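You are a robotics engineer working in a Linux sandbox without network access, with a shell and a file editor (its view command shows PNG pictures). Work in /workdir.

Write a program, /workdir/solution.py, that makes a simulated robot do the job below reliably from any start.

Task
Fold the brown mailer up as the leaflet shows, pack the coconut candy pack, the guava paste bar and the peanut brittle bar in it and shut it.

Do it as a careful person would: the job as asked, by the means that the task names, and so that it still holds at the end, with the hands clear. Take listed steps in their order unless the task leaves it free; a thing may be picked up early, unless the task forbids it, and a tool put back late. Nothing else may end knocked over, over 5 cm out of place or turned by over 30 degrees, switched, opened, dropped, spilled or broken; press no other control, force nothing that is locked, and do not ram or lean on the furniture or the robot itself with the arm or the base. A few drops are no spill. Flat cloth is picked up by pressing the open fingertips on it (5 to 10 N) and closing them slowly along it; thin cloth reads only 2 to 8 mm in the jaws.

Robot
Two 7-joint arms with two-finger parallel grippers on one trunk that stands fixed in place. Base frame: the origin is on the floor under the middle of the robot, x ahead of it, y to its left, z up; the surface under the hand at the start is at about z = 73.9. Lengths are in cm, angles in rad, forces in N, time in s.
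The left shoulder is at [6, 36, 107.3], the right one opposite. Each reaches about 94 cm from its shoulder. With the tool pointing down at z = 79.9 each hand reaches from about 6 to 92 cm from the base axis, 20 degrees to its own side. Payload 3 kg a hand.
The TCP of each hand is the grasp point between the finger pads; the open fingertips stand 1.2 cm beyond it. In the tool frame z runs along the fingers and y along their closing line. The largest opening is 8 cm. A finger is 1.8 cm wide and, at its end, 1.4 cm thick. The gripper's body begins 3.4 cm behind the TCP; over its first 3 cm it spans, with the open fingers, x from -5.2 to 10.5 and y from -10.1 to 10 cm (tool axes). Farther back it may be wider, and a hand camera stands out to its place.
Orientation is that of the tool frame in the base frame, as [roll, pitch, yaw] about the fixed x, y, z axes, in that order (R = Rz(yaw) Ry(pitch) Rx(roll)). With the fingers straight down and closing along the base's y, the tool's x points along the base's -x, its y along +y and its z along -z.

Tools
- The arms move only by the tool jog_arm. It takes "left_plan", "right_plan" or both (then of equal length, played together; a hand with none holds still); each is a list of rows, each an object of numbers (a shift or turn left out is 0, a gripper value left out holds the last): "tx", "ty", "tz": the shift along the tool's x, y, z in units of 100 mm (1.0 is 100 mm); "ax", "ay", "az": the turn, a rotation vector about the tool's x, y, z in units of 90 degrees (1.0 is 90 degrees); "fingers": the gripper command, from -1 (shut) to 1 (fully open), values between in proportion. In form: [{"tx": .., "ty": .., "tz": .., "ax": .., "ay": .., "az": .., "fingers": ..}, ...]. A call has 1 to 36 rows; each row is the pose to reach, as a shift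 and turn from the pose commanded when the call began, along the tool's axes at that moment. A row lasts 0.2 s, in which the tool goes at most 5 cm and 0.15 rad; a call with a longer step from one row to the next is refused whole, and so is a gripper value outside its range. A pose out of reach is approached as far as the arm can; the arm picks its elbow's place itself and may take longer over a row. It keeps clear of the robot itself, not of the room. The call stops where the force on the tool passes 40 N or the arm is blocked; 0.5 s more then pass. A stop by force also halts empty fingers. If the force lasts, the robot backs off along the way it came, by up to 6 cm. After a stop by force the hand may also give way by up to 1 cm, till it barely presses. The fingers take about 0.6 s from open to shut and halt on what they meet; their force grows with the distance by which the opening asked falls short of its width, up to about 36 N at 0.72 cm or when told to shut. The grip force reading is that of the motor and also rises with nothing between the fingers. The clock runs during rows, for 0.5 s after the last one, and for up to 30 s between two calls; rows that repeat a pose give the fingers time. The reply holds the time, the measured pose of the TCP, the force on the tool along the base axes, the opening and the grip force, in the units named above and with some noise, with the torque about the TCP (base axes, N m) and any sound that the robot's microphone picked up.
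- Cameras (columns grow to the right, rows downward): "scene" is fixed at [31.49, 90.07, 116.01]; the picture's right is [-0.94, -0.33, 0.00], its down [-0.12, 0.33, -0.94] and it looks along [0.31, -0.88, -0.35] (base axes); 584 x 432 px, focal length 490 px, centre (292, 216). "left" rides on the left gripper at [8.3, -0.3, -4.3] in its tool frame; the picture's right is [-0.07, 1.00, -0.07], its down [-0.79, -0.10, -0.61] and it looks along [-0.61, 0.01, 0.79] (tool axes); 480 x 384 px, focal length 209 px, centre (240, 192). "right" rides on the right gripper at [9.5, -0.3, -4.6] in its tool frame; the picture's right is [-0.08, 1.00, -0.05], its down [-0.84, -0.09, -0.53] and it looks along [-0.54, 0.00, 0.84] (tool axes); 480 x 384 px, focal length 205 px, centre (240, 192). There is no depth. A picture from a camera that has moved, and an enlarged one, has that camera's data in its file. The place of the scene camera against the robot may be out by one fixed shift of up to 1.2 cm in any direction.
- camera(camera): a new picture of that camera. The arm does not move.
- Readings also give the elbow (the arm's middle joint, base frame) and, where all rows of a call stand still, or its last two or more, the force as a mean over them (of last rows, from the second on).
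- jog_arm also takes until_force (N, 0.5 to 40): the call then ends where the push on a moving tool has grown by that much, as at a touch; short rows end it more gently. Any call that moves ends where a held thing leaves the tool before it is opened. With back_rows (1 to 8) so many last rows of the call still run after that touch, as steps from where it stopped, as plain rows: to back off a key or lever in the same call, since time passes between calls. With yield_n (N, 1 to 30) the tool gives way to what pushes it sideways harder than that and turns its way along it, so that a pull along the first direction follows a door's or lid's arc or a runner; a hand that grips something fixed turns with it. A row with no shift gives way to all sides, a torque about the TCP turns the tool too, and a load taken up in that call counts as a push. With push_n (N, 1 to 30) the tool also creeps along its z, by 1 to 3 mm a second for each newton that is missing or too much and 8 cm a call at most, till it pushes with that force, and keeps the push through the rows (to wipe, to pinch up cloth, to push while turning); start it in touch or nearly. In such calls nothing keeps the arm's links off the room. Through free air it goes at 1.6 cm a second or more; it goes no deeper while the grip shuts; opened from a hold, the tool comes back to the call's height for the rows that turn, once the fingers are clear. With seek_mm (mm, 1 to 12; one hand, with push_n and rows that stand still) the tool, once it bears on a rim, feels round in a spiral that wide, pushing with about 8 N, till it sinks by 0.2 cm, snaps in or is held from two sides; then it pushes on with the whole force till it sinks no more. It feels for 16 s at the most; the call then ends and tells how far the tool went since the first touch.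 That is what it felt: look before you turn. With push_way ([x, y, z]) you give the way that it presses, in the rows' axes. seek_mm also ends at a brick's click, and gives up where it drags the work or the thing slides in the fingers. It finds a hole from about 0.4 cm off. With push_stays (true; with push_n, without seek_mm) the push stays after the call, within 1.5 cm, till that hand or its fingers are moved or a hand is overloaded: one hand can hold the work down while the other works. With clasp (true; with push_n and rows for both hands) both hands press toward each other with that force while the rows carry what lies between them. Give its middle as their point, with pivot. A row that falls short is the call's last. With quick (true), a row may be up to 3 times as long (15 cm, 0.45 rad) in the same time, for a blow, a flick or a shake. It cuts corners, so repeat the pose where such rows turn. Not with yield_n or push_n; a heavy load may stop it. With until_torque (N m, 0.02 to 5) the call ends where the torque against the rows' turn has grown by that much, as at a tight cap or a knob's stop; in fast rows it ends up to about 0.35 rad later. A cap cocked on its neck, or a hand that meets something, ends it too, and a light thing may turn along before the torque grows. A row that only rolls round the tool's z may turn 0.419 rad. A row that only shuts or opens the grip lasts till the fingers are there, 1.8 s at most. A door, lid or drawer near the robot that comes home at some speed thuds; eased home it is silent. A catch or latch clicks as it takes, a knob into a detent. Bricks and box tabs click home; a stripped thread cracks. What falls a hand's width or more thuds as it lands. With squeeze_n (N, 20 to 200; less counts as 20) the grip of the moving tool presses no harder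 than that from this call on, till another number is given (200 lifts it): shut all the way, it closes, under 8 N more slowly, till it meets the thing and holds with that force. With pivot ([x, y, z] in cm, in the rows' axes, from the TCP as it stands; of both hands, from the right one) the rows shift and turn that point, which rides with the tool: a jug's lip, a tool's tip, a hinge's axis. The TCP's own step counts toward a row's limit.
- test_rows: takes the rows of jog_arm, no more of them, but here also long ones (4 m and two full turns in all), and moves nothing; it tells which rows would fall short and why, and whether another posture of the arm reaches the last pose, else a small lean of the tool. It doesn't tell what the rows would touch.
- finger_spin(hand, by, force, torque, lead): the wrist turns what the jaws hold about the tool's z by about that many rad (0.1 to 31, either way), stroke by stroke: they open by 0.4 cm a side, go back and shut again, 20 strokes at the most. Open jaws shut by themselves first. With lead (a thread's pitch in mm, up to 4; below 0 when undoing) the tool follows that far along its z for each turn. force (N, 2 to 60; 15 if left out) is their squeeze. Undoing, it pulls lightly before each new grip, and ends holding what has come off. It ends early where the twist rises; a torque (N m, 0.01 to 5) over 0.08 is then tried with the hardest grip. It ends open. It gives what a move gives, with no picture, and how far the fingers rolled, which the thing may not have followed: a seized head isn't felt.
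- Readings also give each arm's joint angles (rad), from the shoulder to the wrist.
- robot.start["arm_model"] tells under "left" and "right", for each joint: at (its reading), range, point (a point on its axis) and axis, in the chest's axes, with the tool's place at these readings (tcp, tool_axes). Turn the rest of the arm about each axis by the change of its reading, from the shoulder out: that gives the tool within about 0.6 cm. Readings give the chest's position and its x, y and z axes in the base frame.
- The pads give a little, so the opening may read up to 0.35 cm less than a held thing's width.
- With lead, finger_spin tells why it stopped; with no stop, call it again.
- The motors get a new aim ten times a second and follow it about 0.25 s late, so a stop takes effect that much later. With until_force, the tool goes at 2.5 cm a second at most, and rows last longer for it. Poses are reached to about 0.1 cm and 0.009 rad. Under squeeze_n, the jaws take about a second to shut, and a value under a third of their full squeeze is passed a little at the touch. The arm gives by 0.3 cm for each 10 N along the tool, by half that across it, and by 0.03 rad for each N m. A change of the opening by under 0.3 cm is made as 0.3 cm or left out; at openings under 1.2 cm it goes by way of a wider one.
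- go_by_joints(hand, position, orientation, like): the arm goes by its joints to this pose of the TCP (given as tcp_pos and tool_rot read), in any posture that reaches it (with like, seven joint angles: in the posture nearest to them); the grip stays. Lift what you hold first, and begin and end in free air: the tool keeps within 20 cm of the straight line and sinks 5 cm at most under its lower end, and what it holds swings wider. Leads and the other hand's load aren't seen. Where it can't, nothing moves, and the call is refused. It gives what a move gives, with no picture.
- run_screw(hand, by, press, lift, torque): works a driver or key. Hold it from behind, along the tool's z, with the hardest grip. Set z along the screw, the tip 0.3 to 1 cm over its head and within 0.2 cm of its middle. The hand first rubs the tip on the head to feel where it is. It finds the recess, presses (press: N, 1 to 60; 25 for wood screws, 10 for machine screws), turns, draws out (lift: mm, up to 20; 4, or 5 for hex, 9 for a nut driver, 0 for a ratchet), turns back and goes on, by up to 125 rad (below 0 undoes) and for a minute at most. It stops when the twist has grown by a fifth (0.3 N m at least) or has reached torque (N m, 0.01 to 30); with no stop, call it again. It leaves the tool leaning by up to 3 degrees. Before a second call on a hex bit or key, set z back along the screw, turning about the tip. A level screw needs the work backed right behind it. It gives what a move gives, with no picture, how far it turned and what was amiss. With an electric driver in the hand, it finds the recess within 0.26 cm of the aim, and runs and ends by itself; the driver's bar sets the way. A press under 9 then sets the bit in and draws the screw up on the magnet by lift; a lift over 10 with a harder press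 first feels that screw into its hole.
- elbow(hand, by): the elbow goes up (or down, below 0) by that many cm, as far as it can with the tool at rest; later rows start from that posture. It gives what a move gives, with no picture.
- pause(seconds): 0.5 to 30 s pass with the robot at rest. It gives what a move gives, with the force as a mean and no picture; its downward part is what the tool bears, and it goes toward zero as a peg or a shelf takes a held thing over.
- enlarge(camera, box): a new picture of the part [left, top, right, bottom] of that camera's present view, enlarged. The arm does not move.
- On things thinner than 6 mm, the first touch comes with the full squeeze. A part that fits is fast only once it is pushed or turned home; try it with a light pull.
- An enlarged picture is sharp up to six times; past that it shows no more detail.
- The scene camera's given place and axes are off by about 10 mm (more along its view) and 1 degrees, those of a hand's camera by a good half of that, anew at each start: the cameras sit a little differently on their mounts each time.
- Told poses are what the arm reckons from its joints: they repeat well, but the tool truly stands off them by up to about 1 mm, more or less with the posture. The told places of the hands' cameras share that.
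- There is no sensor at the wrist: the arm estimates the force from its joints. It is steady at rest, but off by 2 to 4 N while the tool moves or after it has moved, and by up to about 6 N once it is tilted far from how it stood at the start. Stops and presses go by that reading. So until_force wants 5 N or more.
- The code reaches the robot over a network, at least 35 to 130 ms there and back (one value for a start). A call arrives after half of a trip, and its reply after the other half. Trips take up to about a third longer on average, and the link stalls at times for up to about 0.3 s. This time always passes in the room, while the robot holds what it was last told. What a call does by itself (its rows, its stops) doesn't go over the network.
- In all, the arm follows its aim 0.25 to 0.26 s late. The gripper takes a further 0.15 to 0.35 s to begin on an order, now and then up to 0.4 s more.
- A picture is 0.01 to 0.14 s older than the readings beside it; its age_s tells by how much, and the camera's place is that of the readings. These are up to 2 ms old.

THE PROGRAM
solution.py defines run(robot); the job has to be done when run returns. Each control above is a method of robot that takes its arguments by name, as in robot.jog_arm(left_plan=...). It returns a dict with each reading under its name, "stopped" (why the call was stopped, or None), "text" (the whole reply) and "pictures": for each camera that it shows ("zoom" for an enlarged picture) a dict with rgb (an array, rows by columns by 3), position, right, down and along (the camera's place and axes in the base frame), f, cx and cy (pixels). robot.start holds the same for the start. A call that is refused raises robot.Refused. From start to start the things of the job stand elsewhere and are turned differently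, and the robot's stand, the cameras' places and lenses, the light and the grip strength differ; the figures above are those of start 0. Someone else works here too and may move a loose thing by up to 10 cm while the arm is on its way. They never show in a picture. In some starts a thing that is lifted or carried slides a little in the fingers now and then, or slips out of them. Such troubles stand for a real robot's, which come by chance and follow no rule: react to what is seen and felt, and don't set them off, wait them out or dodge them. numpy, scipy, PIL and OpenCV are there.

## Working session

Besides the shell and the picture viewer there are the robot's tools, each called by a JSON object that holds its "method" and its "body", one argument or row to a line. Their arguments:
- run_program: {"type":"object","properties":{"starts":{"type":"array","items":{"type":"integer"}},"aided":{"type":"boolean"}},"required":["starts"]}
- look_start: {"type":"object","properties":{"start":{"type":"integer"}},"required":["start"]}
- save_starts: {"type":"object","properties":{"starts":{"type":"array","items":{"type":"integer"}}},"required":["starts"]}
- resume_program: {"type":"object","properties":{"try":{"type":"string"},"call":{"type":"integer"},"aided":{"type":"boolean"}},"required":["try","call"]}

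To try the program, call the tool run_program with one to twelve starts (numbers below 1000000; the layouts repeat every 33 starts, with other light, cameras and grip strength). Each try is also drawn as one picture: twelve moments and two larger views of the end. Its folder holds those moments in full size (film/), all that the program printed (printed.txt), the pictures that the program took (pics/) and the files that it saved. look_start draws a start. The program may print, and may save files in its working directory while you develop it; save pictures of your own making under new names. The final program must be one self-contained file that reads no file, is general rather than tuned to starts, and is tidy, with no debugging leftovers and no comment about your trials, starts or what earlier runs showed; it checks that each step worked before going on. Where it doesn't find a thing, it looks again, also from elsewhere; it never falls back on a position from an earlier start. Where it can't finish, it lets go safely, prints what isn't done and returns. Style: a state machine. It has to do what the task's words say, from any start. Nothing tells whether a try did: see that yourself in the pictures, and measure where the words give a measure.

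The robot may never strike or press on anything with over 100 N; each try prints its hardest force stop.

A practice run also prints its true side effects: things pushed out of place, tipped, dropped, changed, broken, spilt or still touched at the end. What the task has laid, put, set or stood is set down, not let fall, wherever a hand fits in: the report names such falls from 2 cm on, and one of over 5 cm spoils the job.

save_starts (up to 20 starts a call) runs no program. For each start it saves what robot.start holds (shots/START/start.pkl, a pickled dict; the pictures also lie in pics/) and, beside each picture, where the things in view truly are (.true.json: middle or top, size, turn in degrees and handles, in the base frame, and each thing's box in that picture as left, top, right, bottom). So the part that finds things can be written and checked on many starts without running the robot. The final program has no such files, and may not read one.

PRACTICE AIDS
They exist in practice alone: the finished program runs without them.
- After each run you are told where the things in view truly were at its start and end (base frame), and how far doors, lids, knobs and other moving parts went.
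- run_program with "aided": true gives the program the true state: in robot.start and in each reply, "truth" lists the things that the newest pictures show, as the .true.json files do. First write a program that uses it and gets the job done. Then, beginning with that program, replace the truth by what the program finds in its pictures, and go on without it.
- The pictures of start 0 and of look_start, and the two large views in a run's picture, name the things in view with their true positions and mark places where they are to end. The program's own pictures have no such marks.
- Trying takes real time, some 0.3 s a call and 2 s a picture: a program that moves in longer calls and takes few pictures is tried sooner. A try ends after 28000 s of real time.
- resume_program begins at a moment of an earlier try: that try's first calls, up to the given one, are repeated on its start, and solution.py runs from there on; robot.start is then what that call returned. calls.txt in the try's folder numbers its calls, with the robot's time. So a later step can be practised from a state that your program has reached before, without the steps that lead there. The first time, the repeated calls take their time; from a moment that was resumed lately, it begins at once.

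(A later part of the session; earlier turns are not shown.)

```bash
cd /workdir && ls && wc -l src/*.py && cat src/f_job.py
```

```text
dev
pics
runs
shots
solution.py
src
start0
tmp
   84 src/a_geom.py
   89 src/b_model.py
  253 src/c_vision.py
  117 src/d_arms.py
  155 src/e_plan.py
  620 src/f_job.py
 1318 total
# ---------------------------------------------------------------- the job

LID_LENGTH = 10.97
POSE_DOUBT = {"x": 0.5, "y": 0.5, "yaw": 2}


def lid_frame(lid):
    """On the lid's crease of the formed tray, with z along the lid."""
    return pose([0, BACK_CREASE, 7.65], rot(X, lid))


def tuck_frame(lid, tuck):
    return lid_frame(lid) @ pose([0, 0, LID_LENGTH], rot(X, tuck))


class Job:
    """Each state is a method that does one step, checks it and returns the next state."""

    def __init__(self, robot):
        self.robot, self.arms = robot, Arms(robot)
        self.tones, self.mounts = {}, {}
        self.mailer, self.sweets, self.table = None, {}, None
        self.survey_views = []
        self.work = self.edge = self.path = None
        self.first = self.holder = None
        self.done = set()

    # -- poses

    def at(self, hand, point, axes, spot=(0, 0, 0), on=np.eye(4)):
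        """A tool pose in the mailer's frame, or in a frame 'on' it."""
        return frame_of(self.mailer) @ mirrored(hand, on @ tool_at(point, axes, spot))

    def overhead(self, hand, aside, ahead, z, axes):
        return pose([0, 0, 0], rot(Z, -90)) @ mirrored(hand, tool_at([aside, ahead, z], axes))

    def ready(self, hand):
        """Beside and above the mailer, with the camera on it."""
        return self.at(hand, [18, -3, 21], facing(60))

    def on_front(self, hand, angle, length=4.6):
        """Round the front wall, 'length' from its crease, when it stands at that angle."""
        c, s = cos_sin(angle)
        return self.at(hand, [GRIP_X, FRONT_CREASE - length * c, CARD / 2 + length * s], facing(90, nod=90 - angle))

    def under_front(self, hand, angle, nod, opening, depth=2.4, gap=0.0):
        """With the outer finger's pad against the front wall's free edge."""
        c, s = cos_sin(angle)
        return self.at(hand, [GRIP_X, FRONT_CREASE - WALL * c - gap, WALL * s], facing(90, nod=nod),
                       (0, opening / 2, -depth))

    def on_rim(self, hand, above=0):
        """Where a hand holds the upright front wall, leaning out of the other's way."""
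        return self.at(hand, [7.6, FRONT_CREASE, 5.1], facing(90, 15), (0, 0, above))

    # -- looking

    def view(self, hand):
        return View(self.arms.picture(hand), hand, self.tones[hand]).corrected(self.mounts[hand])

    def rise(self):
        """Both empty hands straight up, over everything on the table."""
        self.arms.move({hand: [raised(tool, max(0, 106 - tool[2, 3]))] for hand, tool in self.arms.aim.items()},
                       step=4.5)

    def go_overhead(self, *station):
        self.arms.move({hand: self.arms.route(hand, self.overhead(hand, *station)) for hand in HANDS}, 8, step=4.5)

    def track(self, views, *folds):
        """Brings the mailer's place and the named fold angles up to date."""
        doubt = {**POSE_DOUBT, **{fold: 8 for fold in folds}}
        fit = fit_outline(mailer_shape, self.mailer, doubt, views)
        if fit.matched < 25:
            raise Trouble("the mailer is not where it was")
        self.mailer = fit.state

    def look(self, hand, *folds):
        self.arms.go(hand, self.ready(hand), 8)
        self.track([self.view(hand)], *folds)
        self.arms.aim[hand] = self.arms.measured(hand)

    # -- holding

    def pinch(self, hand, what):
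        """Shuts the jaws gently on a single sheet of card."""
        self.arms.set_jaws(hand, *np.linspace(self.arms.opening(hand), 1.3, 7)[1:])
        self.arms.set_jaws(hand, 0)
        self.check_pinch(hand, what)

    def check_pinch(self, hand, what):
        if not 0.12 < self.arms.opening(hand) < 0.5:
            raise Trouble(f"the {hand} hand does not hold {what}")

    def press_flat(self, hand, point, axes, opening, depth=0.3):
        """Holds a flat panel down on the table."""
        self.arms.go(hand, self.at(hand, [*point, 2], axes, CAMERA_SIDE), opening)
        self.arms.go(hand, self.at(hand, [*point, -depth], axes, CAMERA_SIDE), step=0.25)

    def bear_down(self, hand):
        """Lowers the held front wall till the mailer stands on the table under a light push."""
        for _ in range(6):
            give = self.arms.measured(hand)[2, 3] - self.arms.aim[hand][2, 3]
            if 0.14 < give < 0.32:
                return
            self.arms.lift(hand, give - 0.23, step=0.15)

    def swung(self, tool, crease, angle):
        """A tool pose turned about the front or the back crease of the base."""
        frame = frame_of(self.mailer)
        return frame @ hinge(crease * Y + CARD / 2 * Z, X, angle) @ np.linalg.inv(frame) @ tool

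    def stand_front_up(self, hand):
        self.arms.go(hand, [self.on_front(hand, angle, 5) for angle in (67, 78, 90)], holding=True)
        self.holder, self.mailer["front"] = hand, 90

    def free(self, hand):
        """Frees this hand by giving the front wall to the other."""
        other = OTHER[hand]
        if self.holder == other:
            self.check_pinch(other, "the front wall")
            return
        self.look(other, "back", "lid", "tuck")
        self.arms.go(other, [self.at(other, [16, -7, 15], facing(75)), self.on_rim(other, 5), self.on_rim(other)], 3)
        self.pinch(other, "the front wall")
        if self.holder:
            self.arms.set_jaws(hand, 3)
            self.arms.go(hand, [self.on_rim(hand, 5), self.at(hand, [18, -7, 15], facing(75))])
        self.bear_down(other)
        self.holder = other

    def pick(self, hand, name, shift=0.0, lean=0):
        """Takes a sweet by its long sides and lifts it clear of the others."""
        others = [state for other, state in self.sweets.items() if other != name]
        frame, _ = self.table.sweet_grip(hand, self.sweets[name], others, shift)
        self.arms.go(hand, self.arms.route(hand, frame @ tool_at([0, 0, 24], facing(90))), 8, step=4.5)
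        for height in (24, 11, 11, 11):
            self.arms.go(hand, frame @ tool_at([0, 0, height], facing(90)))
            expected = self.sweets[name]
            seen = find_sweets([self.view(hand)], self.mailer, [name], expected)
            if not seen:
                raise Trouble(f"the {name} is not where it was")
            sweet = self.sweets[name] = seen[name]
            frame, _ = self.table.sweet_grip(hand, sweet, others, shift)
            if height < 20 and np.hypot(sweet["x"] - expected["x"], sweet["y"] - expected["y"]) < 1:
                break
        self.arms.aim[hand] = self.arms.measured(hand)
        grip = frame @ tool_at([0, 0, 0.5], facing(90, lean))
        self.arms.go(hand, raised(grip, 2.5), min(8, sweet["width"] + 2.4))
        self.arms.go(hand, grip, step=0.5, until_force=12)
        if name == COCONUT:
            self.arms.set_jaws(hand, *np.linspace(sweet["width"], sweet["width"] - 2.1, 4))
        else:
            self.arms.set_jaws(hand, 0, squeeze_n=20)
        if self.arms.opening(hand) < 2.5:
            raise Trouble(f"the {name} is not between the fingers")
        self.arms.go(hand, raised(grip, 3.5), step=1, holding=True)
        return grip

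    def release(self, hand, name):
        self.arms.set_jaws(hand, min(self.sweets[name]["width"] + 0.7, 6.2), squeeze_n=200)

    # -- states: getting ready

    def survey(self):
        """Finds the blank, and by its known outline how the hand cameras really sit."""
        self.rise()
        pictures = []
        for station in STATIONS:
            self.go_overhead(*station)
            pictures += [(self.arms.picture(hand), hand) for hand in HANDS]
        views = [View(*picture) for picture in pictures]
        self.mailer = find_blank(views, 74.0)
        self.tones = {hand: card_tone([v for v in views if v.hand == hand], self.mailer) for hand in HANDS}
        self.survey_views = [View(picture, hand, self.tones[hand]) for picture, hand in pictures]
        self.calibrate({"z": 1.5})
        return self.feel_table

    def calibrate(self, also):
        mounts = {(hand, i): doubt for hand in HANDS for i, doubt in enumerate(MOUNT_DOUBT)}
        fit = fit_outline(mailer_shape, self.mailer, {"x": 3, "y": 3, "yaw": 5, **mounts, **also},
                          self.survey_views, (16, 12, 8, 5, 3, 3))
        if fit.share < 0.6:
            raise Trouble("the pictures do not agree on where the mailer lies")
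        self.mounts = {hand: mount_of(fit.state, hand) for hand in HANDS}
        self.mailer = {key: fit.state[key] for key in PIVOT}
        views = [view.corrected(self.mounts[view.hand]) for view in self.survey_views]
        self.sweets = find_sweets(views, self.mailer, SWEETS)
        if len(self.sweets) < len(SWEETS):
            raise Trouble("not all the sweets are to be seen")
        self.table = Table(views, self.mailer, self.sweets)

    def feel_table(self):
        """Measures the table's height with the fingertips of both hands."""
        things = [mailer_shape(self.mailer), *map(sweet_shape, self.sweets.values())]
        bare = ((Grid.away_from(Grid.drawn(footprint(sum(things, [])))) > 4)
                & (self.table.inside > 4) & (self.table.room > 13))
        heights = []
        for hand in HANDS:
            spots = Grid.POINTS[bare & (reach_of(hand, Grid.POINTS) > 33) & (Grid.POINTS[..., 1] * SIDE[hand] < 0)]
            spot = spots[np.linalg.norm(spots - [46, -18 * SIDE[hand]], axis=1).argmin()]
            touch = tool_at([*spot, self.mailer["z"]], facing(90 + easy_yaw(hand, spot)))
            self.arms.go(hand, self.arms.route(hand, raised(touch, 28)) + [raised(touch, 1.2)], 0, step=4.5)
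            self.arms.aim[hand] = self.arms.measured(hand)
            for _ in range(8):
                self.arms.lift(hand, -0.3, step=0.15)
                if self.arms.measured(hand)[2, 3] - self.arms.aim[hand][2, 3] > 0.15:
                    heights.append(self.arms.measured(hand)[2, 3] - TIP + 0.01)
                    break
            self.arms.lift(hand, 30, step=4.5)
        if len(heights) < 2 or np.ptp(heights) > 0.22:
            raise Trouble("the table is not where it was seen")
        self.mailer["z"] = np.mean(heights)
        self.calibrate({})
        self.work = self.table.work_place()
        self.first, self.edge = self.table.edge_place(self.work)
        return self.plan_slide

    def plan_slide(self):
        """Looks at the table afresh and decides what to move next."""
        self.rise()
        self.go_overhead(*STATIONS[-1])
        views = [self.view(hand) for hand in HANDS]
        self.mailer = find_blank(views, self.table.z)
        self.track(views)
        self.sweets.update(find_sweets(views, self.mailer, SWEETS))
        self.path = self.table.slide_path(self.mailer, self.edge)
        return self.park_sweet if self.in_the_way() else self.slide_blank

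    def in_the_way(self):
        away = Grid.away_from(room_needed(self.path, self.work))
        return [name for name, sweet in self.sweets.items()
                if away[Grid.drawn(footprint(sweet_shape(sweet)))].min() < 1]

    def park_sweet(self):
        """Sets a sweet down out of the mailer's way."""
        options = []
        for name, sweet in self.sweets.items():
            hand = "left" if sweet["y"] > self.mailer["y"] else "right"
            others = [state for state in self.sweets.values() if state is not sweet]
            room = self.table.sweet_grip(hand, sweet, others)[1]
            options.append((room > 0.4, name in self.in_the_way(), name, hand, others))
        *_, name, hand, others = max(options, key=lambda option: option[:2])
        spot = self.table.parking_place(hand, self.sweets[name], others, room_needed(self.path, self.work))
        grip = self.pick(hand, name)
        twist = np.clip(twist_of(hand, grip), -90, 90)
        place = tool_at([*spot, self.table.z + 0.55], facing(90 + easy_yaw(hand, spot) + twist))
        self.arms.go(hand, self.arms.route(hand, raised(place, 3.5)), step=2, holding=True)
        self.arms.go(hand, place, step=0.7)
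        self.release(hand, name)
        self.arms.lift(hand, 6)
        self.sweets[name].update(x=spot[0], y=spot[1], yaw=easy_yaw(hand, spot) + twist)
        return self.plan_slide

    def slide_blank(self):
        """Slides the blank toward the table's edge with a fingertip in two of its inner corners."""
        count, grips = self.table.stroke(self.path)
        if count < 2:
            raise Trouble("the hands have no room to slide the mailer")

        def tools(places, gap, *heights):
            return {hand: [frame_of(place) @ corner_tool(*grips[hand], gap, z) for place in places for z in heights]
                    for hand in HANDS}

        above = tools([self.mailer], 0.5, 29)
        self.arms.move({hand: self.arms.route(hand, above[hand][0]) for hand in HANDS}, 0, step=4.5)
        self.arms.move(tools([self.mailer], 0.5, 9), step=4.5)
        self.track([self.view(hand) for hand in HANDS])
        self.arms.aim = {hand: self.arms.measured(hand) for hand in HANDS}
        self.arms.move(tools([self.mailer], 0.5, 2.5))
        self.arms.move(tools([self.mailer], 0.5, 0.08), step=0.4, until_force=12)
        self.arms.move(tools([self.mailer] + self.path[1:count], 0, 0.08), step=1.2)
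        self.mailer = dict(self.path[count - 1])
        self.arms.move(tools([self.mailer], 0.4, 0.1, 6))
        return self.lift_front if count == len(self.path) else self.plan_slide

    # -- states: the tray

    def lift_front(self):
        """Lifts the jutting front wall from below and draws the mailer to the work place by it."""
        hand, other = self.first, OTHER[self.first]
        self.rise()
        self.go_overhead(*STATIONS[1])
        self.track([self.view(each) for each in HANDS])
        self.arms.aim = {each: self.arms.measured(each) for each in HANDS}
        opening, press = 6.5, facing(90, 15)
        start = self.under_front(hand, 0, 16, opening, 2.0, gap=1.2)
        self.arms.move({hand: self.arms.route(hand, raised(start, 6)),
                        other: self.arms.route(other, self.at(other, [4, 4, 8], press))}, opening, step=4.5)
        self.press_flat(other, [4, 4], press, 7)
        self.arms.go(hand, [start] + [self.under_front(hand, angle, nod, opening, depth) for angle, nod, depth in (
            (0, 16, 2.0), (6, 22, 2.0), (12, 27, 2.1), (24, 33, 2.4))] + [self.on_front(hand, 55)], step=1)
        self.pinch(hand, "the front wall")
        self.arms.go(other, [raised(self.arms.aim[other], 3), self.at(other, [10, 4, 10], press)])
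        self.stand_front_up(hand)
        ways = {hand: [], other: []}
        for self.mailer in places_between(self.mailer, self.work)[1:]:
            ways[hand].append(self.on_front(hand, 90, 5))
            ways[other].append(self.at(other, [10, 4, 10], press))
        self.arms.move(ways, step=1, holding=True)
< truncated lines 316-349 >
... angle in (12, 23, 35)])
        self.arms.set_jaws(hand, 4)
        self.holder, self.mailer["front"] = None, 48
        self.arms.go(hand, [self.on_front(hand, 55, 8.5), self.at(hand, [20, -6, 18], facing(90))])

        def behind(angle, length=6.7):
            c, s = cos_sin(angle)
            point = [2, BACK_CREASE + length * c + CARD / 2 * s, CARD / 2 + length * s - CARD / 2 * c]
            return self.at(hand, point, facing(180, nod=-np.interp(angle, [125, 145], [12, 0])), BLIND_SIDE)

        over, rest = [(105, 22.5), (118, 22), (129, 21), (130, 15), (130, 8)], self.mailer["back"]
        self.arms.go(hand, [self.at(hand, [21, 10, 28], facing(140)), behind(rest, 29.5),
                            behind(rest - 5, 27), behind(rest - 4, 23)], 0)
        self.arms.go(hand, [behind(*place) for place in [(75, 22.5), (90, 22.5), *over, (130, 6.7)]])
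        self.arms.go(hand, [behind(angle) for angle in range(139, 164, 6)], step=0.15)
        self.arms.wait(5)
        self.arms.go(hand, [behind(150), behind(135)] + [behind(*place) for place in [*over[::-1], (85, 23), (85, 29)]]
                     + [self.at(hand, [20, 3, 29], facing(120))])
        self.mailer["back"] = 88
        self.look(hand, "front", "back", "lid")
        start = self.under_front(hand, 30, 30, 5.4, gap=1)
        self.arms.go(hand, [self.at(hand, [14, -9, 16], facing(90)), raised(start, 5), start], 5.4)
        self.arms.go(hand, self.on_front(hand, 55), step=1)
        self.pinch(hand, "the front wall")
        self.arms.go(other, [raised(self.arms.aim[other], 3), self.at(other, [24, -4, 14], facing(60))], 4)
        self.stand_front_up(hand)
        self.bear_down(hand)
        return self.fold_ears

    def next_hand(self, part):
        """The hand on a side where that part is still to do, made free to work."""
        hand = OTHER[self.holder]
        if (hand, part) in self.done:
            hand = self.holder
        self.free(hand)
        return hand

    def finished(self, hand, part):
        """Notes that one side's part is done, and tells whether both are."""
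        self.done.add((hand, part))
        return (OTHER[hand], part) in self.done

    def fold_ears(self):
        hand = self.next_hand("ears")
        self.look(hand, "front", "back", "lid")
        self.fold_front_ear(hand)
        self.fold_back_ear(hand)
        return self.fold_wall if self.finished(hand, "ears") else self.fold_ears

    def fold_front_ear(self, hand, bend=150):
        """Sweeps the ear round with the shut fingers, far enough to spring back square."""
        def beside(angle, z=5.1, gap=0.0):
            c, s = cos_sin(angle)
            across, along = np.abs(cos_sin(angle + 25))
            gap += CARD / 2 + FINGER_HALF_WIDTH * across + FINGER_THICKNESS * along
            return self.at(hand, [9.49 + 3.3 * c + gap * s, FRONT_CREASE + 3.3 * s - gap * c, z], facing(-25))

        self.arms.go(hand, [beside(0, 12, 1.2), beside(0, gap=1.2)] + [beside(a) for a in np.linspace(0, bend, 11)], 0)
        self.arms.wait(5)
        self.arms.go(hand, [beside(a) for a in np.linspace(bend, 60, 7)] + [beside(60, 12)])
        self.mailer[f"{hand} front ear"] = 87

    def fold_back_ear(self, hand, squeeze=2.2):
        """Pushes the ear in from the side and squeezes it against the back wall."""
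        opening, axes = 4.6, facing(-90, 75, 15)

        def pushing(angle, length, z):
            c, s = cos_sin(angle)
            point = [9.69 + length * c + CARD / 2 * s, BACK_CREASE - length * s + CARD / 2 * c, z]
            return self.at(hand, point, axes, (0, -opening / 2 - 1.4 * (angle <= 90), 0))

        def astride(x, width):
            return self.at(hand, [x, 6.15, 5.6], axes, (0, width / 2, 0))

        self.arms.go(hand, [self.at(hand, [24, 0, 14], facing(-25)), self.at(hand, [24, 5, 10], facing(-60, 35))]
                     + [self.at(hand, [x, 11.8, z], axes) for x, z in ((20, 7), (16, 5), (12.6, 5))], opening)
        self.arms.go(hand, [pushing(0, 3.8, 4), pushing(25, 4.4, 4), pushing(45, 4.6, 4.2)], step=1.5)
        self.arms.go(hand, [pushing(*place) for place in ((60, 4.5, 4.6), (75, 4.3, 5.0), (90, 4.1, 5.2), (105, 2.6, 5.4),
                                                          (120, 2.6, 5.4), (135, 2.7, 5.3))], step=0.6)
        self.arms.go(hand, astride(6.7, opening))
        for width in (3.4, squeeze):
            self.arms.go(hand, astride(6.7, width), width, step=0.2)
        self.arms.wait(5)
        self.arms.go(hand, astride(6.7, 3.4), 3.4, step=0.2)
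        self.arms.go(hand, astride(9, 3.4), step=0.8)
        self.arms.go(hand, [astride(16, 3.4), self.at(hand, [22, 2, 8], axes)], step=1.5)
        self.arms.go(hand, self.at(hand, [24, -3, 15], facing(-25)))
        self.mailer[f"{hand} back ear"] = 87

    def fold_wall(self):
        hand = self.next_hand("wall")
        self.look(hand, "front", "back", "lid")
        self.raise_wall(hand)
        self.roll_wall(hand)
        self.seat_wall(hand)
        self.mailer.update({f"{hand} {panel}": 90 for panel in ("wall", "top", "inner", "front ear", "back ear")})
        return self.tip_lid_back if self.finished(hand, "wall") else self.fold_wall

    def raise_wall(self, hand):
        """Tips the mailer so that a fingertip gets under the side wall, and leads the wall up and over."""
        holder, held = self.holder, self.arms.aim[self.holder]

        def tipped(angle):
            return self.swung(raised(held, 0.2), BACK_CREASE, -angle)

        def under(x, z):
            return self.at(hand, [x, -3.6, z], facing(-90, 45), CAMERA_SIDE)

        def over(x, z, lean):
            return self.at(hand, [x, -1, z], facing(0, lean), (0, FINGER_THICKNESS, 0))

        self.arms.go(hand, [self.at(hand, [24, -3, 15], facing(-25)), under(27, 9), under(27, 2.7)], 0)
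        self.arms.go(holder, [tipped(angle) for angle in (5, 12, 19, 26)], step=1, holding=True)
        self.arms.go(hand, under(23.5, 2.7), step=1)
        self.arms.move({holder: [tipped(angle) for angle in (19, 12, 5, 2)],
                        hand: [under(23.3, 3.2), under(23.1, 3.7), under(22.9, 4.2), under(22.8, 4.5)]}, step=1)
        self.arms.go(holder, held, step=0.15)
        self.arms.go(hand, [under(21, 7.5), under(18.8, 9.8)], step=1)
        self.arms.go(hand, [over(*place) for place in ((18, 10, 50), (14, 10.4, 50), (9.8, 10.6, 45),
                                                       (7.2, 10.2, 25), (5.2, 8.8, 5))], step=1)

    def roll_wall(self, hand):
        """Squeezes the inner wall down against the outer one and rocks its tabs into their slots."""
        def astride(x, width, z, lean=0):
            return self.at(hand, [x, -1, z], facing(0, lean), (0, -width / 2, 0))

        for width in (2, 4, 5.6):
            self.arms.go(hand, astride(5.6 + width, width, 8.6), width)
        self.arms.go(hand, [astride(10.8, 5.6, 7), astride(10.3, 5.6, 5), astride(10.3, 5.6, 3.8)], step=0.8)
        for width in (4, 2.8, 2, 1.4):
            self.arms.go(hand, astride(10, max(width, 1.9), 3.8, -3), width)
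        self.arms.set_jaws(hand, 0)
        for lean in (3, 8, 12, 6, 0, -4, 0):
            self.arms.go(hand, astride(9.97, self.arms.opening(hand), 3.8, lean), turn=0.03)
        thickness = self.arms.opening(hand)
        self.arms.set_jaws(hand, 3)
        if not 0.7 < thickness < 1.2:
            raise Trouble(f"the {hand} side wall did not close round its ears")

    def seat_wall(self, hand):
        """Presses the wall's top home with the palm."""
        self.arms.go(hand, self.at(hand, [9.5, -1, 3.8], facing(0)))
        self.arms.go(hand, self.at(hand, [9.5, -1, 2.3], facing(0)), step=0.15)
        self.arms.wait(1)
        self.arms.go(hand, [self.at(hand, [9.5, -1, 10], facing(0)), self.at(hand, [13, -4, 15], facing(10))])

    # -- states: packing and shutting

    def tip_lid_back(self):
        """Bends the lid back out of the way by its tuck flap, creasing the flap as well."""
        hand = OTHER[self.holder]
        self.look(hand, "back", "lid", "tuck")

        def on_tuck(share, length=5):
            return self.at(hand, [4, 0, length], facing(90), on=tuck_frame(-88 * share, 108 * share))

        self.arms.go(hand, [self.at(hand, [14, -3, 29], facing(70)), on_tuck(0, 10), on_tuck(0)])
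        self.pinch(hand, "the tuck flap")
        self.arms.go(hand, [on_tuck(share) for share in np.linspace(0, 1, 9)], step=2)
        self.arms.wait(4)
        self.arms.go(hand, [on_tuck(share) for share in (0.85, 0.7, 0.56)], step=2)
        self.arms.set_jaws(hand, 5)
        self.arms.go(hand, on_tuck(0.56, 11))
        self.mailer.update(lid=-50, tuck=60)
        return self.pack_sweet

    def pack_sweet(self):
        """Lays the next sweet in the tray. The palm meets the rim early, so the lowest goes in aslant."""
        name = next(name for name in SWEETS if name not in self.done)
        shift, lean, depth = {COCONUT: (1.8, 12, 3.4), GUAVA: (1.5, 4, 3.4), PEANUT: (1.5, 0, 4.3)}[name]
        hand = "left" if self.sweets[name]["y"] > self.mailer["y"] else "right"
        self.free(hand)
        self.look(hand, "lid", "tuck")
        self.pick(hand, name, shift, lean)

        def over(x, y, z, lean=0):
            return self.at(hand, [x, y, z], facing(90, lean))

        self.arms.go(hand, self.arms.route(hand, over(23, -1, 4.5, lean))
                     + [over(20, -2, 13), over(10, -2, 13), over(2.3, 0, 12)], step=2, holding=True)
        self.arms.go(hand, over(2.3, 0, depth), step=0.5)
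        self.release(hand, name)
        self.arms.go(hand, [over(2.3, 0, 12), over(6, -2, 17)], step=1)
        self.done.add(name)
        del self.sweets[name]
        return self.pack_sweet if self.sweets else self.fold_wing

    def fold_wing(self):
        """Swings a wing in by a pinch, then squeezes it against the lid."""
        hand = self.next_hand("wing")
        self.look(hand, "lid", "tuck")
        opening, axes, lid = 5, facing(90, 68), lid_frame(self.mailer["lid"] + self.mailer["back"] - 90)

        def pinching(angle, length=4.6):
            return self.at(hand, [length, 0, 6.2], facing(90, 55), on=lid @ pose(8.7 * X, rot(Z, -angle)))

        def pushing(angle, length):
            c, s = cos_sin(angle)
            point = [9 + length * c + CARD / 2 * s, -length * s + CARD / 2 * c, 6.4]
            return self.at(hand, point, axes, (0, opening / 2 + 1.4 * (angle <= 90), 0), lid)

        def astride(x, width):
            return self.at(hand, [x, 0.4, 6.4], axes, (0, -width / 2, 0), lid)

        self.arms.go(hand, [self.at(hand, [22, -1, 17], facing(60)), pinching(0, 10), pinching(0)], opening)
        self.pinch(hand, "the wing")
        self.arms.go(hand, [pinching(angle) for angle in range(15, 106, 15)])
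        self.arms.wait(3)
        self.arms.go(hand, [pinching(angle) for angle in (90, 75, 60)])
        self.arms.set_jaws(hand, opening)
        self.arms.go(hand, [pinching(60, 8.5), pushing(50, 11), pushing(35, 9), pushing(35, 5.5)])
        self.arms.go(hand, [pushing(*place) for place in ((50, 5.5), (70, 5.4), (90, 5.1), (105, 3.5), (120, 3.4),
                                                          (135, 3.5))], step=0.7)
        self.arms.go(hand, astride(5.6, opening))
        for width in (3.6, 2.4, 1.3):
            self.arms.go(hand, astride(5.6, width), width, step=0.2)
        self.arms.wait(5)
        self.arms.go(hand, astride(5.6, 3.4), 3.4, step=0.2)
        self.arms.go(hand, astride(9, 3.4), step=0.8)
        self.arms.go(hand, [astride(16, 3.4), self.at(hand, [22, -3, 17], facing(60))], step=2.5)
        self.mailer[f"{hand} wing"] = 97
        return self.lower_lid if self.finished(hand, "wing") else self.fold_wing

    def lower_lid(self):
        """One hand moves over to press on a side wall; the other bends the lid forward."""
        holder, hand = self.holder, OTHER[self.holder]
        self.look(hand, "lid", "tuck")
        self.arms.set_jaws(holder, 3)
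        clamp = facing(90, 42)
        self.arms.go(holder, [self.on_rim(holder, 5), self.at(holder, [14, FRONT_CREASE, 11], facing(90, 35)),
                              self.at(holder, [14, 0, 10], clamp), self.at(holder, [9.95, 0, 8.6], clamp)])
        self.arms.go(holder, self.at(holder, [9.95, 0, 7.35], clamp), 6, step=0.2)

        def behind(lid, nod):
            length, back = (11.1, 2) if lid <= nod else (9, 0)
            return self.at(hand, apply(lid_frame(lid), [0, CARD / 2, length]), facing(0, nod=nod),
                           (FINGER_HALF_WIDTH, 0, -back))

        self.arms.go(hand, [self.at(hand, [20, 8, 23], facing(20)), self.at(hand, [15, 15, 22], facing(0, nod=-15)),
                            self.at(hand, [0, 17, 21], facing(0, nod=-20)),
                            pose(2.5 * frame_of(self.mailer)[:3, 1]) @ behind(-50, -20)], 5)
        self.arms.go(hand, [behind(*place) for place in ((-35, -20), (-20, -20), (-5, -15), (15, -10), (35, -5),
                                                         (55, 0), (70, 0), (79, 0))], step=0.9)
        self.arms.wait(4)
        self.arms.go(hand, [behind(60, 0), behind(30, 0), self.at(hand, [2, 0, 23], facing(0))])
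        self.mailer.update(lid=43, tuck=60)
        return self.tuck_in

    def tuck_in(self):
        """Astride the lid's front crease, squeezes the flap under and leads it down behind the front wall."""
        holder, hand = self.holder, OTHER[self.holder]
        self.look(hand, "lid", "tuck")
        span = 4.3

        def on_lid(lid):
            return apply(lid_frame(lid), [1, CARD / 2, LID_LENGTH - span])

        def astride(lid, tuck, above=0):
            on_tuck = apply(tuck_frame(lid, tuck), [1, CARD / 2, span])
            across = on_lid(lid) - on_tuck
            axes = facing(90, nod=np.degrees(np.arctan2(across[2], across[1])))
            return self.at(hand, on_tuck + across / 2, axes, (0, 0, above)), np.linalg.norm(across)

        self.arms.go(hand, [self.at(hand, [6, -4, 24], facing(75)), astride(43, 62, 4)[0], astride(43, 62)[0]], 7.9)
        for lid, tuck in ((42, 75), (41, 88), (40, 100), (40, 109), (41, 115), (47, 115), (53, 114), (57, 113), (61, 113)):
            self.arms.go(hand, *astride(lid, tuck), step=0.3)
        for lid, nod, width in ((63, 22, 5.8), (68, 15, 6.6), (78, 10, 6.6), (86, 8, 6.6), (91, 8, 6.6)):
            self.arms.go(hand, self.at(hand, on_lid(lid), facing(90, nod=nod), (0, -width / 2, 0)), width, step=0.3)
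        self.arms.wait(6)
        self.arms.lift(hand, 10)
        self.mailer.update(lid=90, tuck=90)
        self.arms.go(holder, [raised(self.arms.aim[holder], 4), self.ready(holder)])
        self.holder = None
        self.look(hand, "lid")
        self.rise()
        return None

    def run(self):
        state = self.survey
        while state:
            state = state()


STATIONS = ((22, 60, 108, facing(180, nod=15)), (18, 48, 106, facing(90)), (31, 42, 119, facing(0, nod=-22)))


def run(robot):
    Job(robot).run()
```

```bash
cd /workdir && cat src/a_geom.py src/b_model.py src/d_arms.py
```

```text
"""Folds the brown mailer, packs three sweets into it and shuts it.

The job is a state machine (class Job). Lengths are in cm and angles in degrees.

Mailer frame: the origin lies on the table under the middle of the mailer's base,
x runs to the right, y toward the lid and z up. Moves are written for the right
hand working on the right side; they are mirrored for the left hand.
"""
import copy
import itertools
from collections import namedtuple

import cv2
import numpy as np
from scipy.spatial.transform import Rotation

HANDS = ("left", "right")
OTHER = {"left": "right", "right": "left"}
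SIDE = {"left": -1, "right": 1}
COCONUT, GUAVA, PEANUT = SWEETS = ("coconut candy pack", "guava paste bar", "peanut brittle bar")


class Trouble(Exception):
    """A step did not have the result that it should have."""


# ---------------------------------------------------------------- geometry

X, Y, Z = np.eye(3)


def rot(axis, degrees):
    return Rotation.from_rotvec(np.asarray(axis, float) * np.radians(degrees)).as_matrix()


def pose(position, axes=np.eye(3)):
    result = np.eye(4)
    result[:3, :3], result[:3, 3] = axes, position
    return result


def hinge(point, axis, degrees):
    """The turn about an axis through a point."""
    turn = rot(axis, degrees)
    return pose(point - turn @ point, turn)


def apply(frame, points):
    return np.asarray(points, float) @ frame[:3, :3].T + frame[:3, 3]


def raised(frame, by):
    return pose([0, 0, by]) @ frame


def distance(a, b):
    """The shift and the turn (rad) between two poses."""
    turn = Rotation.from_matrix(a[:3, :3].T @ b[:3, :3])
    return np.linalg.norm(a[:3, 3] - b[:3, 3]), turn.magnitude()


def blend(a, b, share):
    turn = Rotation.from_matrix(a[:3, :3].T @ b[:3, :3]).as_rotvec()
    axes = a[:3, :3] @ Rotation.from_rotvec(turn * share).as_matrix()
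    return pose(a[:3, 3] + share * (b[:3, 3] - a[:3, 3]), axes)


def cos_sin(degrees):
    return np.cos(np.radians(degrees)), np.sin(np.radians(degrees))


def wrapped(degrees):
    return (degrees + 180) % 360 - 180


def at_height(points, z):
    points = np.asarray(points, float)
    return np.concatenate([points, np.full(points.shape[:-1] + (1,), z)], -1)


def rectangle(left, right, low, high):
    return [(left, low), (right, low), (right, high), (left, high)]


# ---------------------------------------------------------------- shapes
# A thing's state is a dict: x, y, z, yaw, and its fold angles or its size.

CARD = 0.3
SWEET_HEIGHT = 1.65


class Slab:
    """A flat outline of some thickness, with points and outward normals along its rim."""

    def __init__(self, corners, thickness=CARD, spacing=0.8):
        corners = np.array(corners, float)
        if cv2.contourArea(corners.astype(np.float32), oriented=True) < 0:
            corners = corners[::-1]
        rim, normals = [], []
        for a, b in zip(corners, np.roll(corners, -1, 0)):
            length = np.linalg.norm(b - a)
            count = max(1, round(length / spacing))
            rim += [a + (b - a) * (i + 0.5) / count for i in range(count)]
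            normals += [np.array([b[1] - a[1], a[0] - b[0]]) / length] * count
        self.corners, self.thickness = corners, thickness
        self.rim, self.normals = np.array(rim), np.array(normals)


Panel = namedtuple("Panel", "parent crease outward slab")


def mailer_panels():
    """The cutting pattern: each panel hangs on its parent, 'crease' cm along 'outward'."""
    def both_halves(half):
        return Slab(half + [(-x, y) for x, y in half[::-1]])

    front = [(0.5, -12.15), (1.05, -13.1), (9.5, -13.1), (9.5, -5.65)]
    tuck = [(8.3, 24.12), (8.3, 28.75), (8.0, 29.9), (7.15, 30.75), (6.0, 31.05)]
    ear = [(9.5, 5.95), (14.35, 5.95), (14.75, 6.4), (14.75, 11.35), (12.3, 12.75), (9.5, 12.95)]
    wing = [(8.7, 13.4), (10, 13.6), (11.3, 14.2), (12.9, 15.35), (14.2, 16.6), (15.35, 18),
            (15.35, 21.1), (8.7, 23.45)]
    inner = [(18.02, -5.4), (25.45, -5.1), (25.45, 5.1), (18.02, 5.4)]
    panels = {
        "base": Panel(None, 0, Y, both_halves([(9.82, -5.65), (9.82, 5.65)])),
        "front": Panel("base", 5.65, -Y, both_halves(front)),
        "back": Panel("base", 5.65, Y, both_halves([(9.5, 5.65), (9.5, 13.15)])),
        "lid": Panel("back", 13.15, Y, both_halves([(8.7, 13.15), (8.7, 24.12)])),
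        "tuck": Panel("lid", 24.12, Y, both_halves(tuck)),
    }
    for side, sign in SIDE.items():
        for name, parent, crease, corners in (
                ("front ear", "front", 9.49, np.multiply(ear, [1, -1])),
                ("back ear", "back", 9.49, ear),
                ("wing", "lid", 8.7, wing),
                ("wall", "base", 9.82, rectangle(9.82, 17.33, -5.8, 5.8)),
                ("top", f"{side} wall", 17.33, rectangle(17.33, 18.02, -5.6, 5.6)),
                ("inner", f"{side} top", 18.02, inner)):
            slab = Slab(np.multiply(corners, [sign, 1]))
            panels[f"{side} {name}"] = Panel(parent, crease, sign * X, slab)
    return panels


PANELS = mailer_panels()
SWEET = Slab(rectangle(-5, 5, -2.5, 2.5), SWEET_HEIGHT, 0.5)


def frame_of(state):
    return pose([state["x"], state["y"], state["z"]], rot(Z, state["yaw"]))


def panel_frames(state):
    """For each panel, the frame that takes it from the flat pattern to where it stands."""
    frames = {None: frame_of(state)}
    for name, panel in PANELS.items():
        crease = panel.crease * panel.outward + CARD / 2 * Z
        axis = [panel.outward[1], -panel.outward[0], 0]
        frames[name] = frames[panel.parent] @ hinge(crease, axis, state.get(name, 0))
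    return frames


def mailer_shape(state):
    frames = panel_frames(state)
    return [(frames[name], panel.slab) for name, panel in PANELS.items()]


def sweet_shape(state):
    return [(frame_of(state) @ np.diag([state["length"] / 10, state["width"] / 5, 1, 1]), SWEET)]


def footprint(shape):
    return [apply(frame, at_height(slab.corners, 0))[:, :2] for frame, slab in shape]


# ---------------------------------------------------------------- moving

TIP = 1.2
FINGER_HALF_WIDTH, FINGER_THICKNESS = 0.86, 1.33
SHOULDER = {"left": np.array([6.0, 36.0]), "right": np.array([6.0, -36.0])}
NEAR_REACH, FAR_REACH = 28.5, 80.0
HAND_OUTLINE = np.array([(11, 0, 0), (2.6, 10.2, 0), (-2.6, 10.2, 0), (-5.2, 0, 0),
                         (-2.6, -10.2, 0), (2.6, -10.2, 0)])
CAMERA_SIDE, BLIND_SIDE = (FINGER_HALF_WIDTH, 0, 0), (-FINGER_HALF_WIDTH, 0, 0)


def facing(yaw, lean=0, nod=0):
    """Fingers down, the camera to the front (yaw 0) or outward (yaw 90).

    'lean' tips the wrist outward and 'nod' tips it to the front.
    """
    return rot(X, nod) @ rot(Y, lean) @ rot(Z, yaw) @ np.column_stack([-Y, -X, -Z])


def tool_at(point, axes, spot=(0, 0, 0)):
    """The tool pose that puts 'spot' (tool axes, from between the fingertips) on a point."""
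    return pose(point - axes @ (spot + TIP * Z), axes)


def mirrored(hand, tool):
    return tool if hand == "right" else np.diag([-1, 1, 1, 1]) @ tool @ np.diag([1, -1, 1, 1])


def reach_of(hand, point):
    return np.linalg.norm(point[..., :2] - SHOULDER[hand], axis=-1)


def easy_yaw(hand, point):
    """Where the camera points when the wrist is in the middle of its range."""
    x, y = point[:2] - SHOULDER[hand]
    return np.degrees(np.arctan2(y, x)) - 135 * SIDE[hand]


def twist_of(hand, tool):
    return wrapped(np.degrees(np.arctan2(tool[1, 0], tool[0, 0])) - easy_yaw(hand, tool[:3, 3]))


class Arms:
    """Moves the tools through poses in the base frame."""

    def __init__(self, robot):
        self.robot, self.reading = robot, robot.start
        self.aim = {hand: self.measured(hand) for hand in HANDS}

    def measured(self, hand):
        axes = Rotation.from_euler("xyz", self.reading[f"{hand}_tool_rot"]).as_matrix()
        return pose(self.reading[f"{hand}_tcp_pos"], axes)

    def opening(self, hand):
        return self.reading[f"{hand}_width"]

    def wait(self, seconds):
        self.reading = self.robot.pause(seconds=seconds)

    def picture(self, hand):
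        return self.robot.camera(camera=hand)["pictures"][hand]

    def row(self, hand, tool, opening):
        change = np.linalg.inv(self.aim[hand]) @ tool
        turn = Rotation.from_matrix(change[:3, :3]).as_rotvec() / (np.pi / 2)
        row = dict(zip(("tx", "ty", "tz", "ax", "ay", "az"), map(float, [*change[:3, 3] / 10, *turn])))
        if opening is not None:
            row["fingers"] = float(np.clip(opening / 4 - 1, -1, 1))
        return row

    def move(self, ways, jaws=None, step=3.0, turn=0.14, holding=False, **options):
        """Leads each hand through its poses. 'jaws' is an opening, or one for each pose."""
        count = max(map(len, ways.values()))
        ways = {hand: [self.aim[hand], *way] + [way[-1]] * (count - len(way)) for hand, way in ways.items()}
        rows = []
        for i in range(count):
            gaps = [distance(way[i], way[i + 1]) for way in ways.values()]
            parts = max(1, int(np.ceil(np.max(np.divide(gaps, [step, turn])) - 1e-6)))
            opening = jaws[i] if np.ndim(jaws) else jaws
            rows += [({hand: blend(way[i], way[i + 1], (j + 1) / parts) for hand, way in ways.items()}, opening)
                     for j in range(parts)]
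        while rows:
            batch = rows[:36]
            plans = {f"{hand}_plan": [self.row(hand, tools[hand], opening) for tools, opening in batch]
                     for hand in ways}
            self.reading = self.robot.jog_arm(**plans, **options)
            stop = self.reading["stopped"] or next((key for key in self.reading if "out of reach" in key), None)
            if not stop:
                self.aim.update(batch[-1][0])
                rows = rows[len(batch):]
                continue
            self.aim.update({hand: self.measured(hand) for hand in ways})
            if holding or "left the tool" not in stop:
                raise Trouble(stop)
            rows = rows[int(stop.split("row ")[1].split()[0]) - 1:]

    def go(self, hand, way, jaws=None, **options):
        self.move({hand: [way] if isinstance(way, np.ndarray) else way}, jaws, **options)

    def lift(self, hand, by, **options):
        self.go(hand, raised(self.aim[hand], by), **options)

    def set_jaws(self, hand, *openings, **options):
        self.go(hand, [self.aim[hand]] * len(openings), openings, **options)

    def route(self, hand, goal):
        """A way to a far pose that keeps off the shoulder and within the wrist's range."""
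        start, way = self.aim[hand], []
        twists = twist_of(hand, start), twist_of(hand, goal)
        for share in (0.25, 0.5, 0.75):
            point = start[:3, 3] + share * (goal[:3, 3] - start[:3, 3])
            stretch = max(1, NEAR_REACH / reach_of(hand, point))
            point[:2] = SHOULDER[hand] + stretch * (point[:2] - SHOULDER[hand])
            way.append(pose(point, facing(90 + easy_yaw(hand, point) + np.interp(share, [0, 1], twists))))
        return way + [goal]
```

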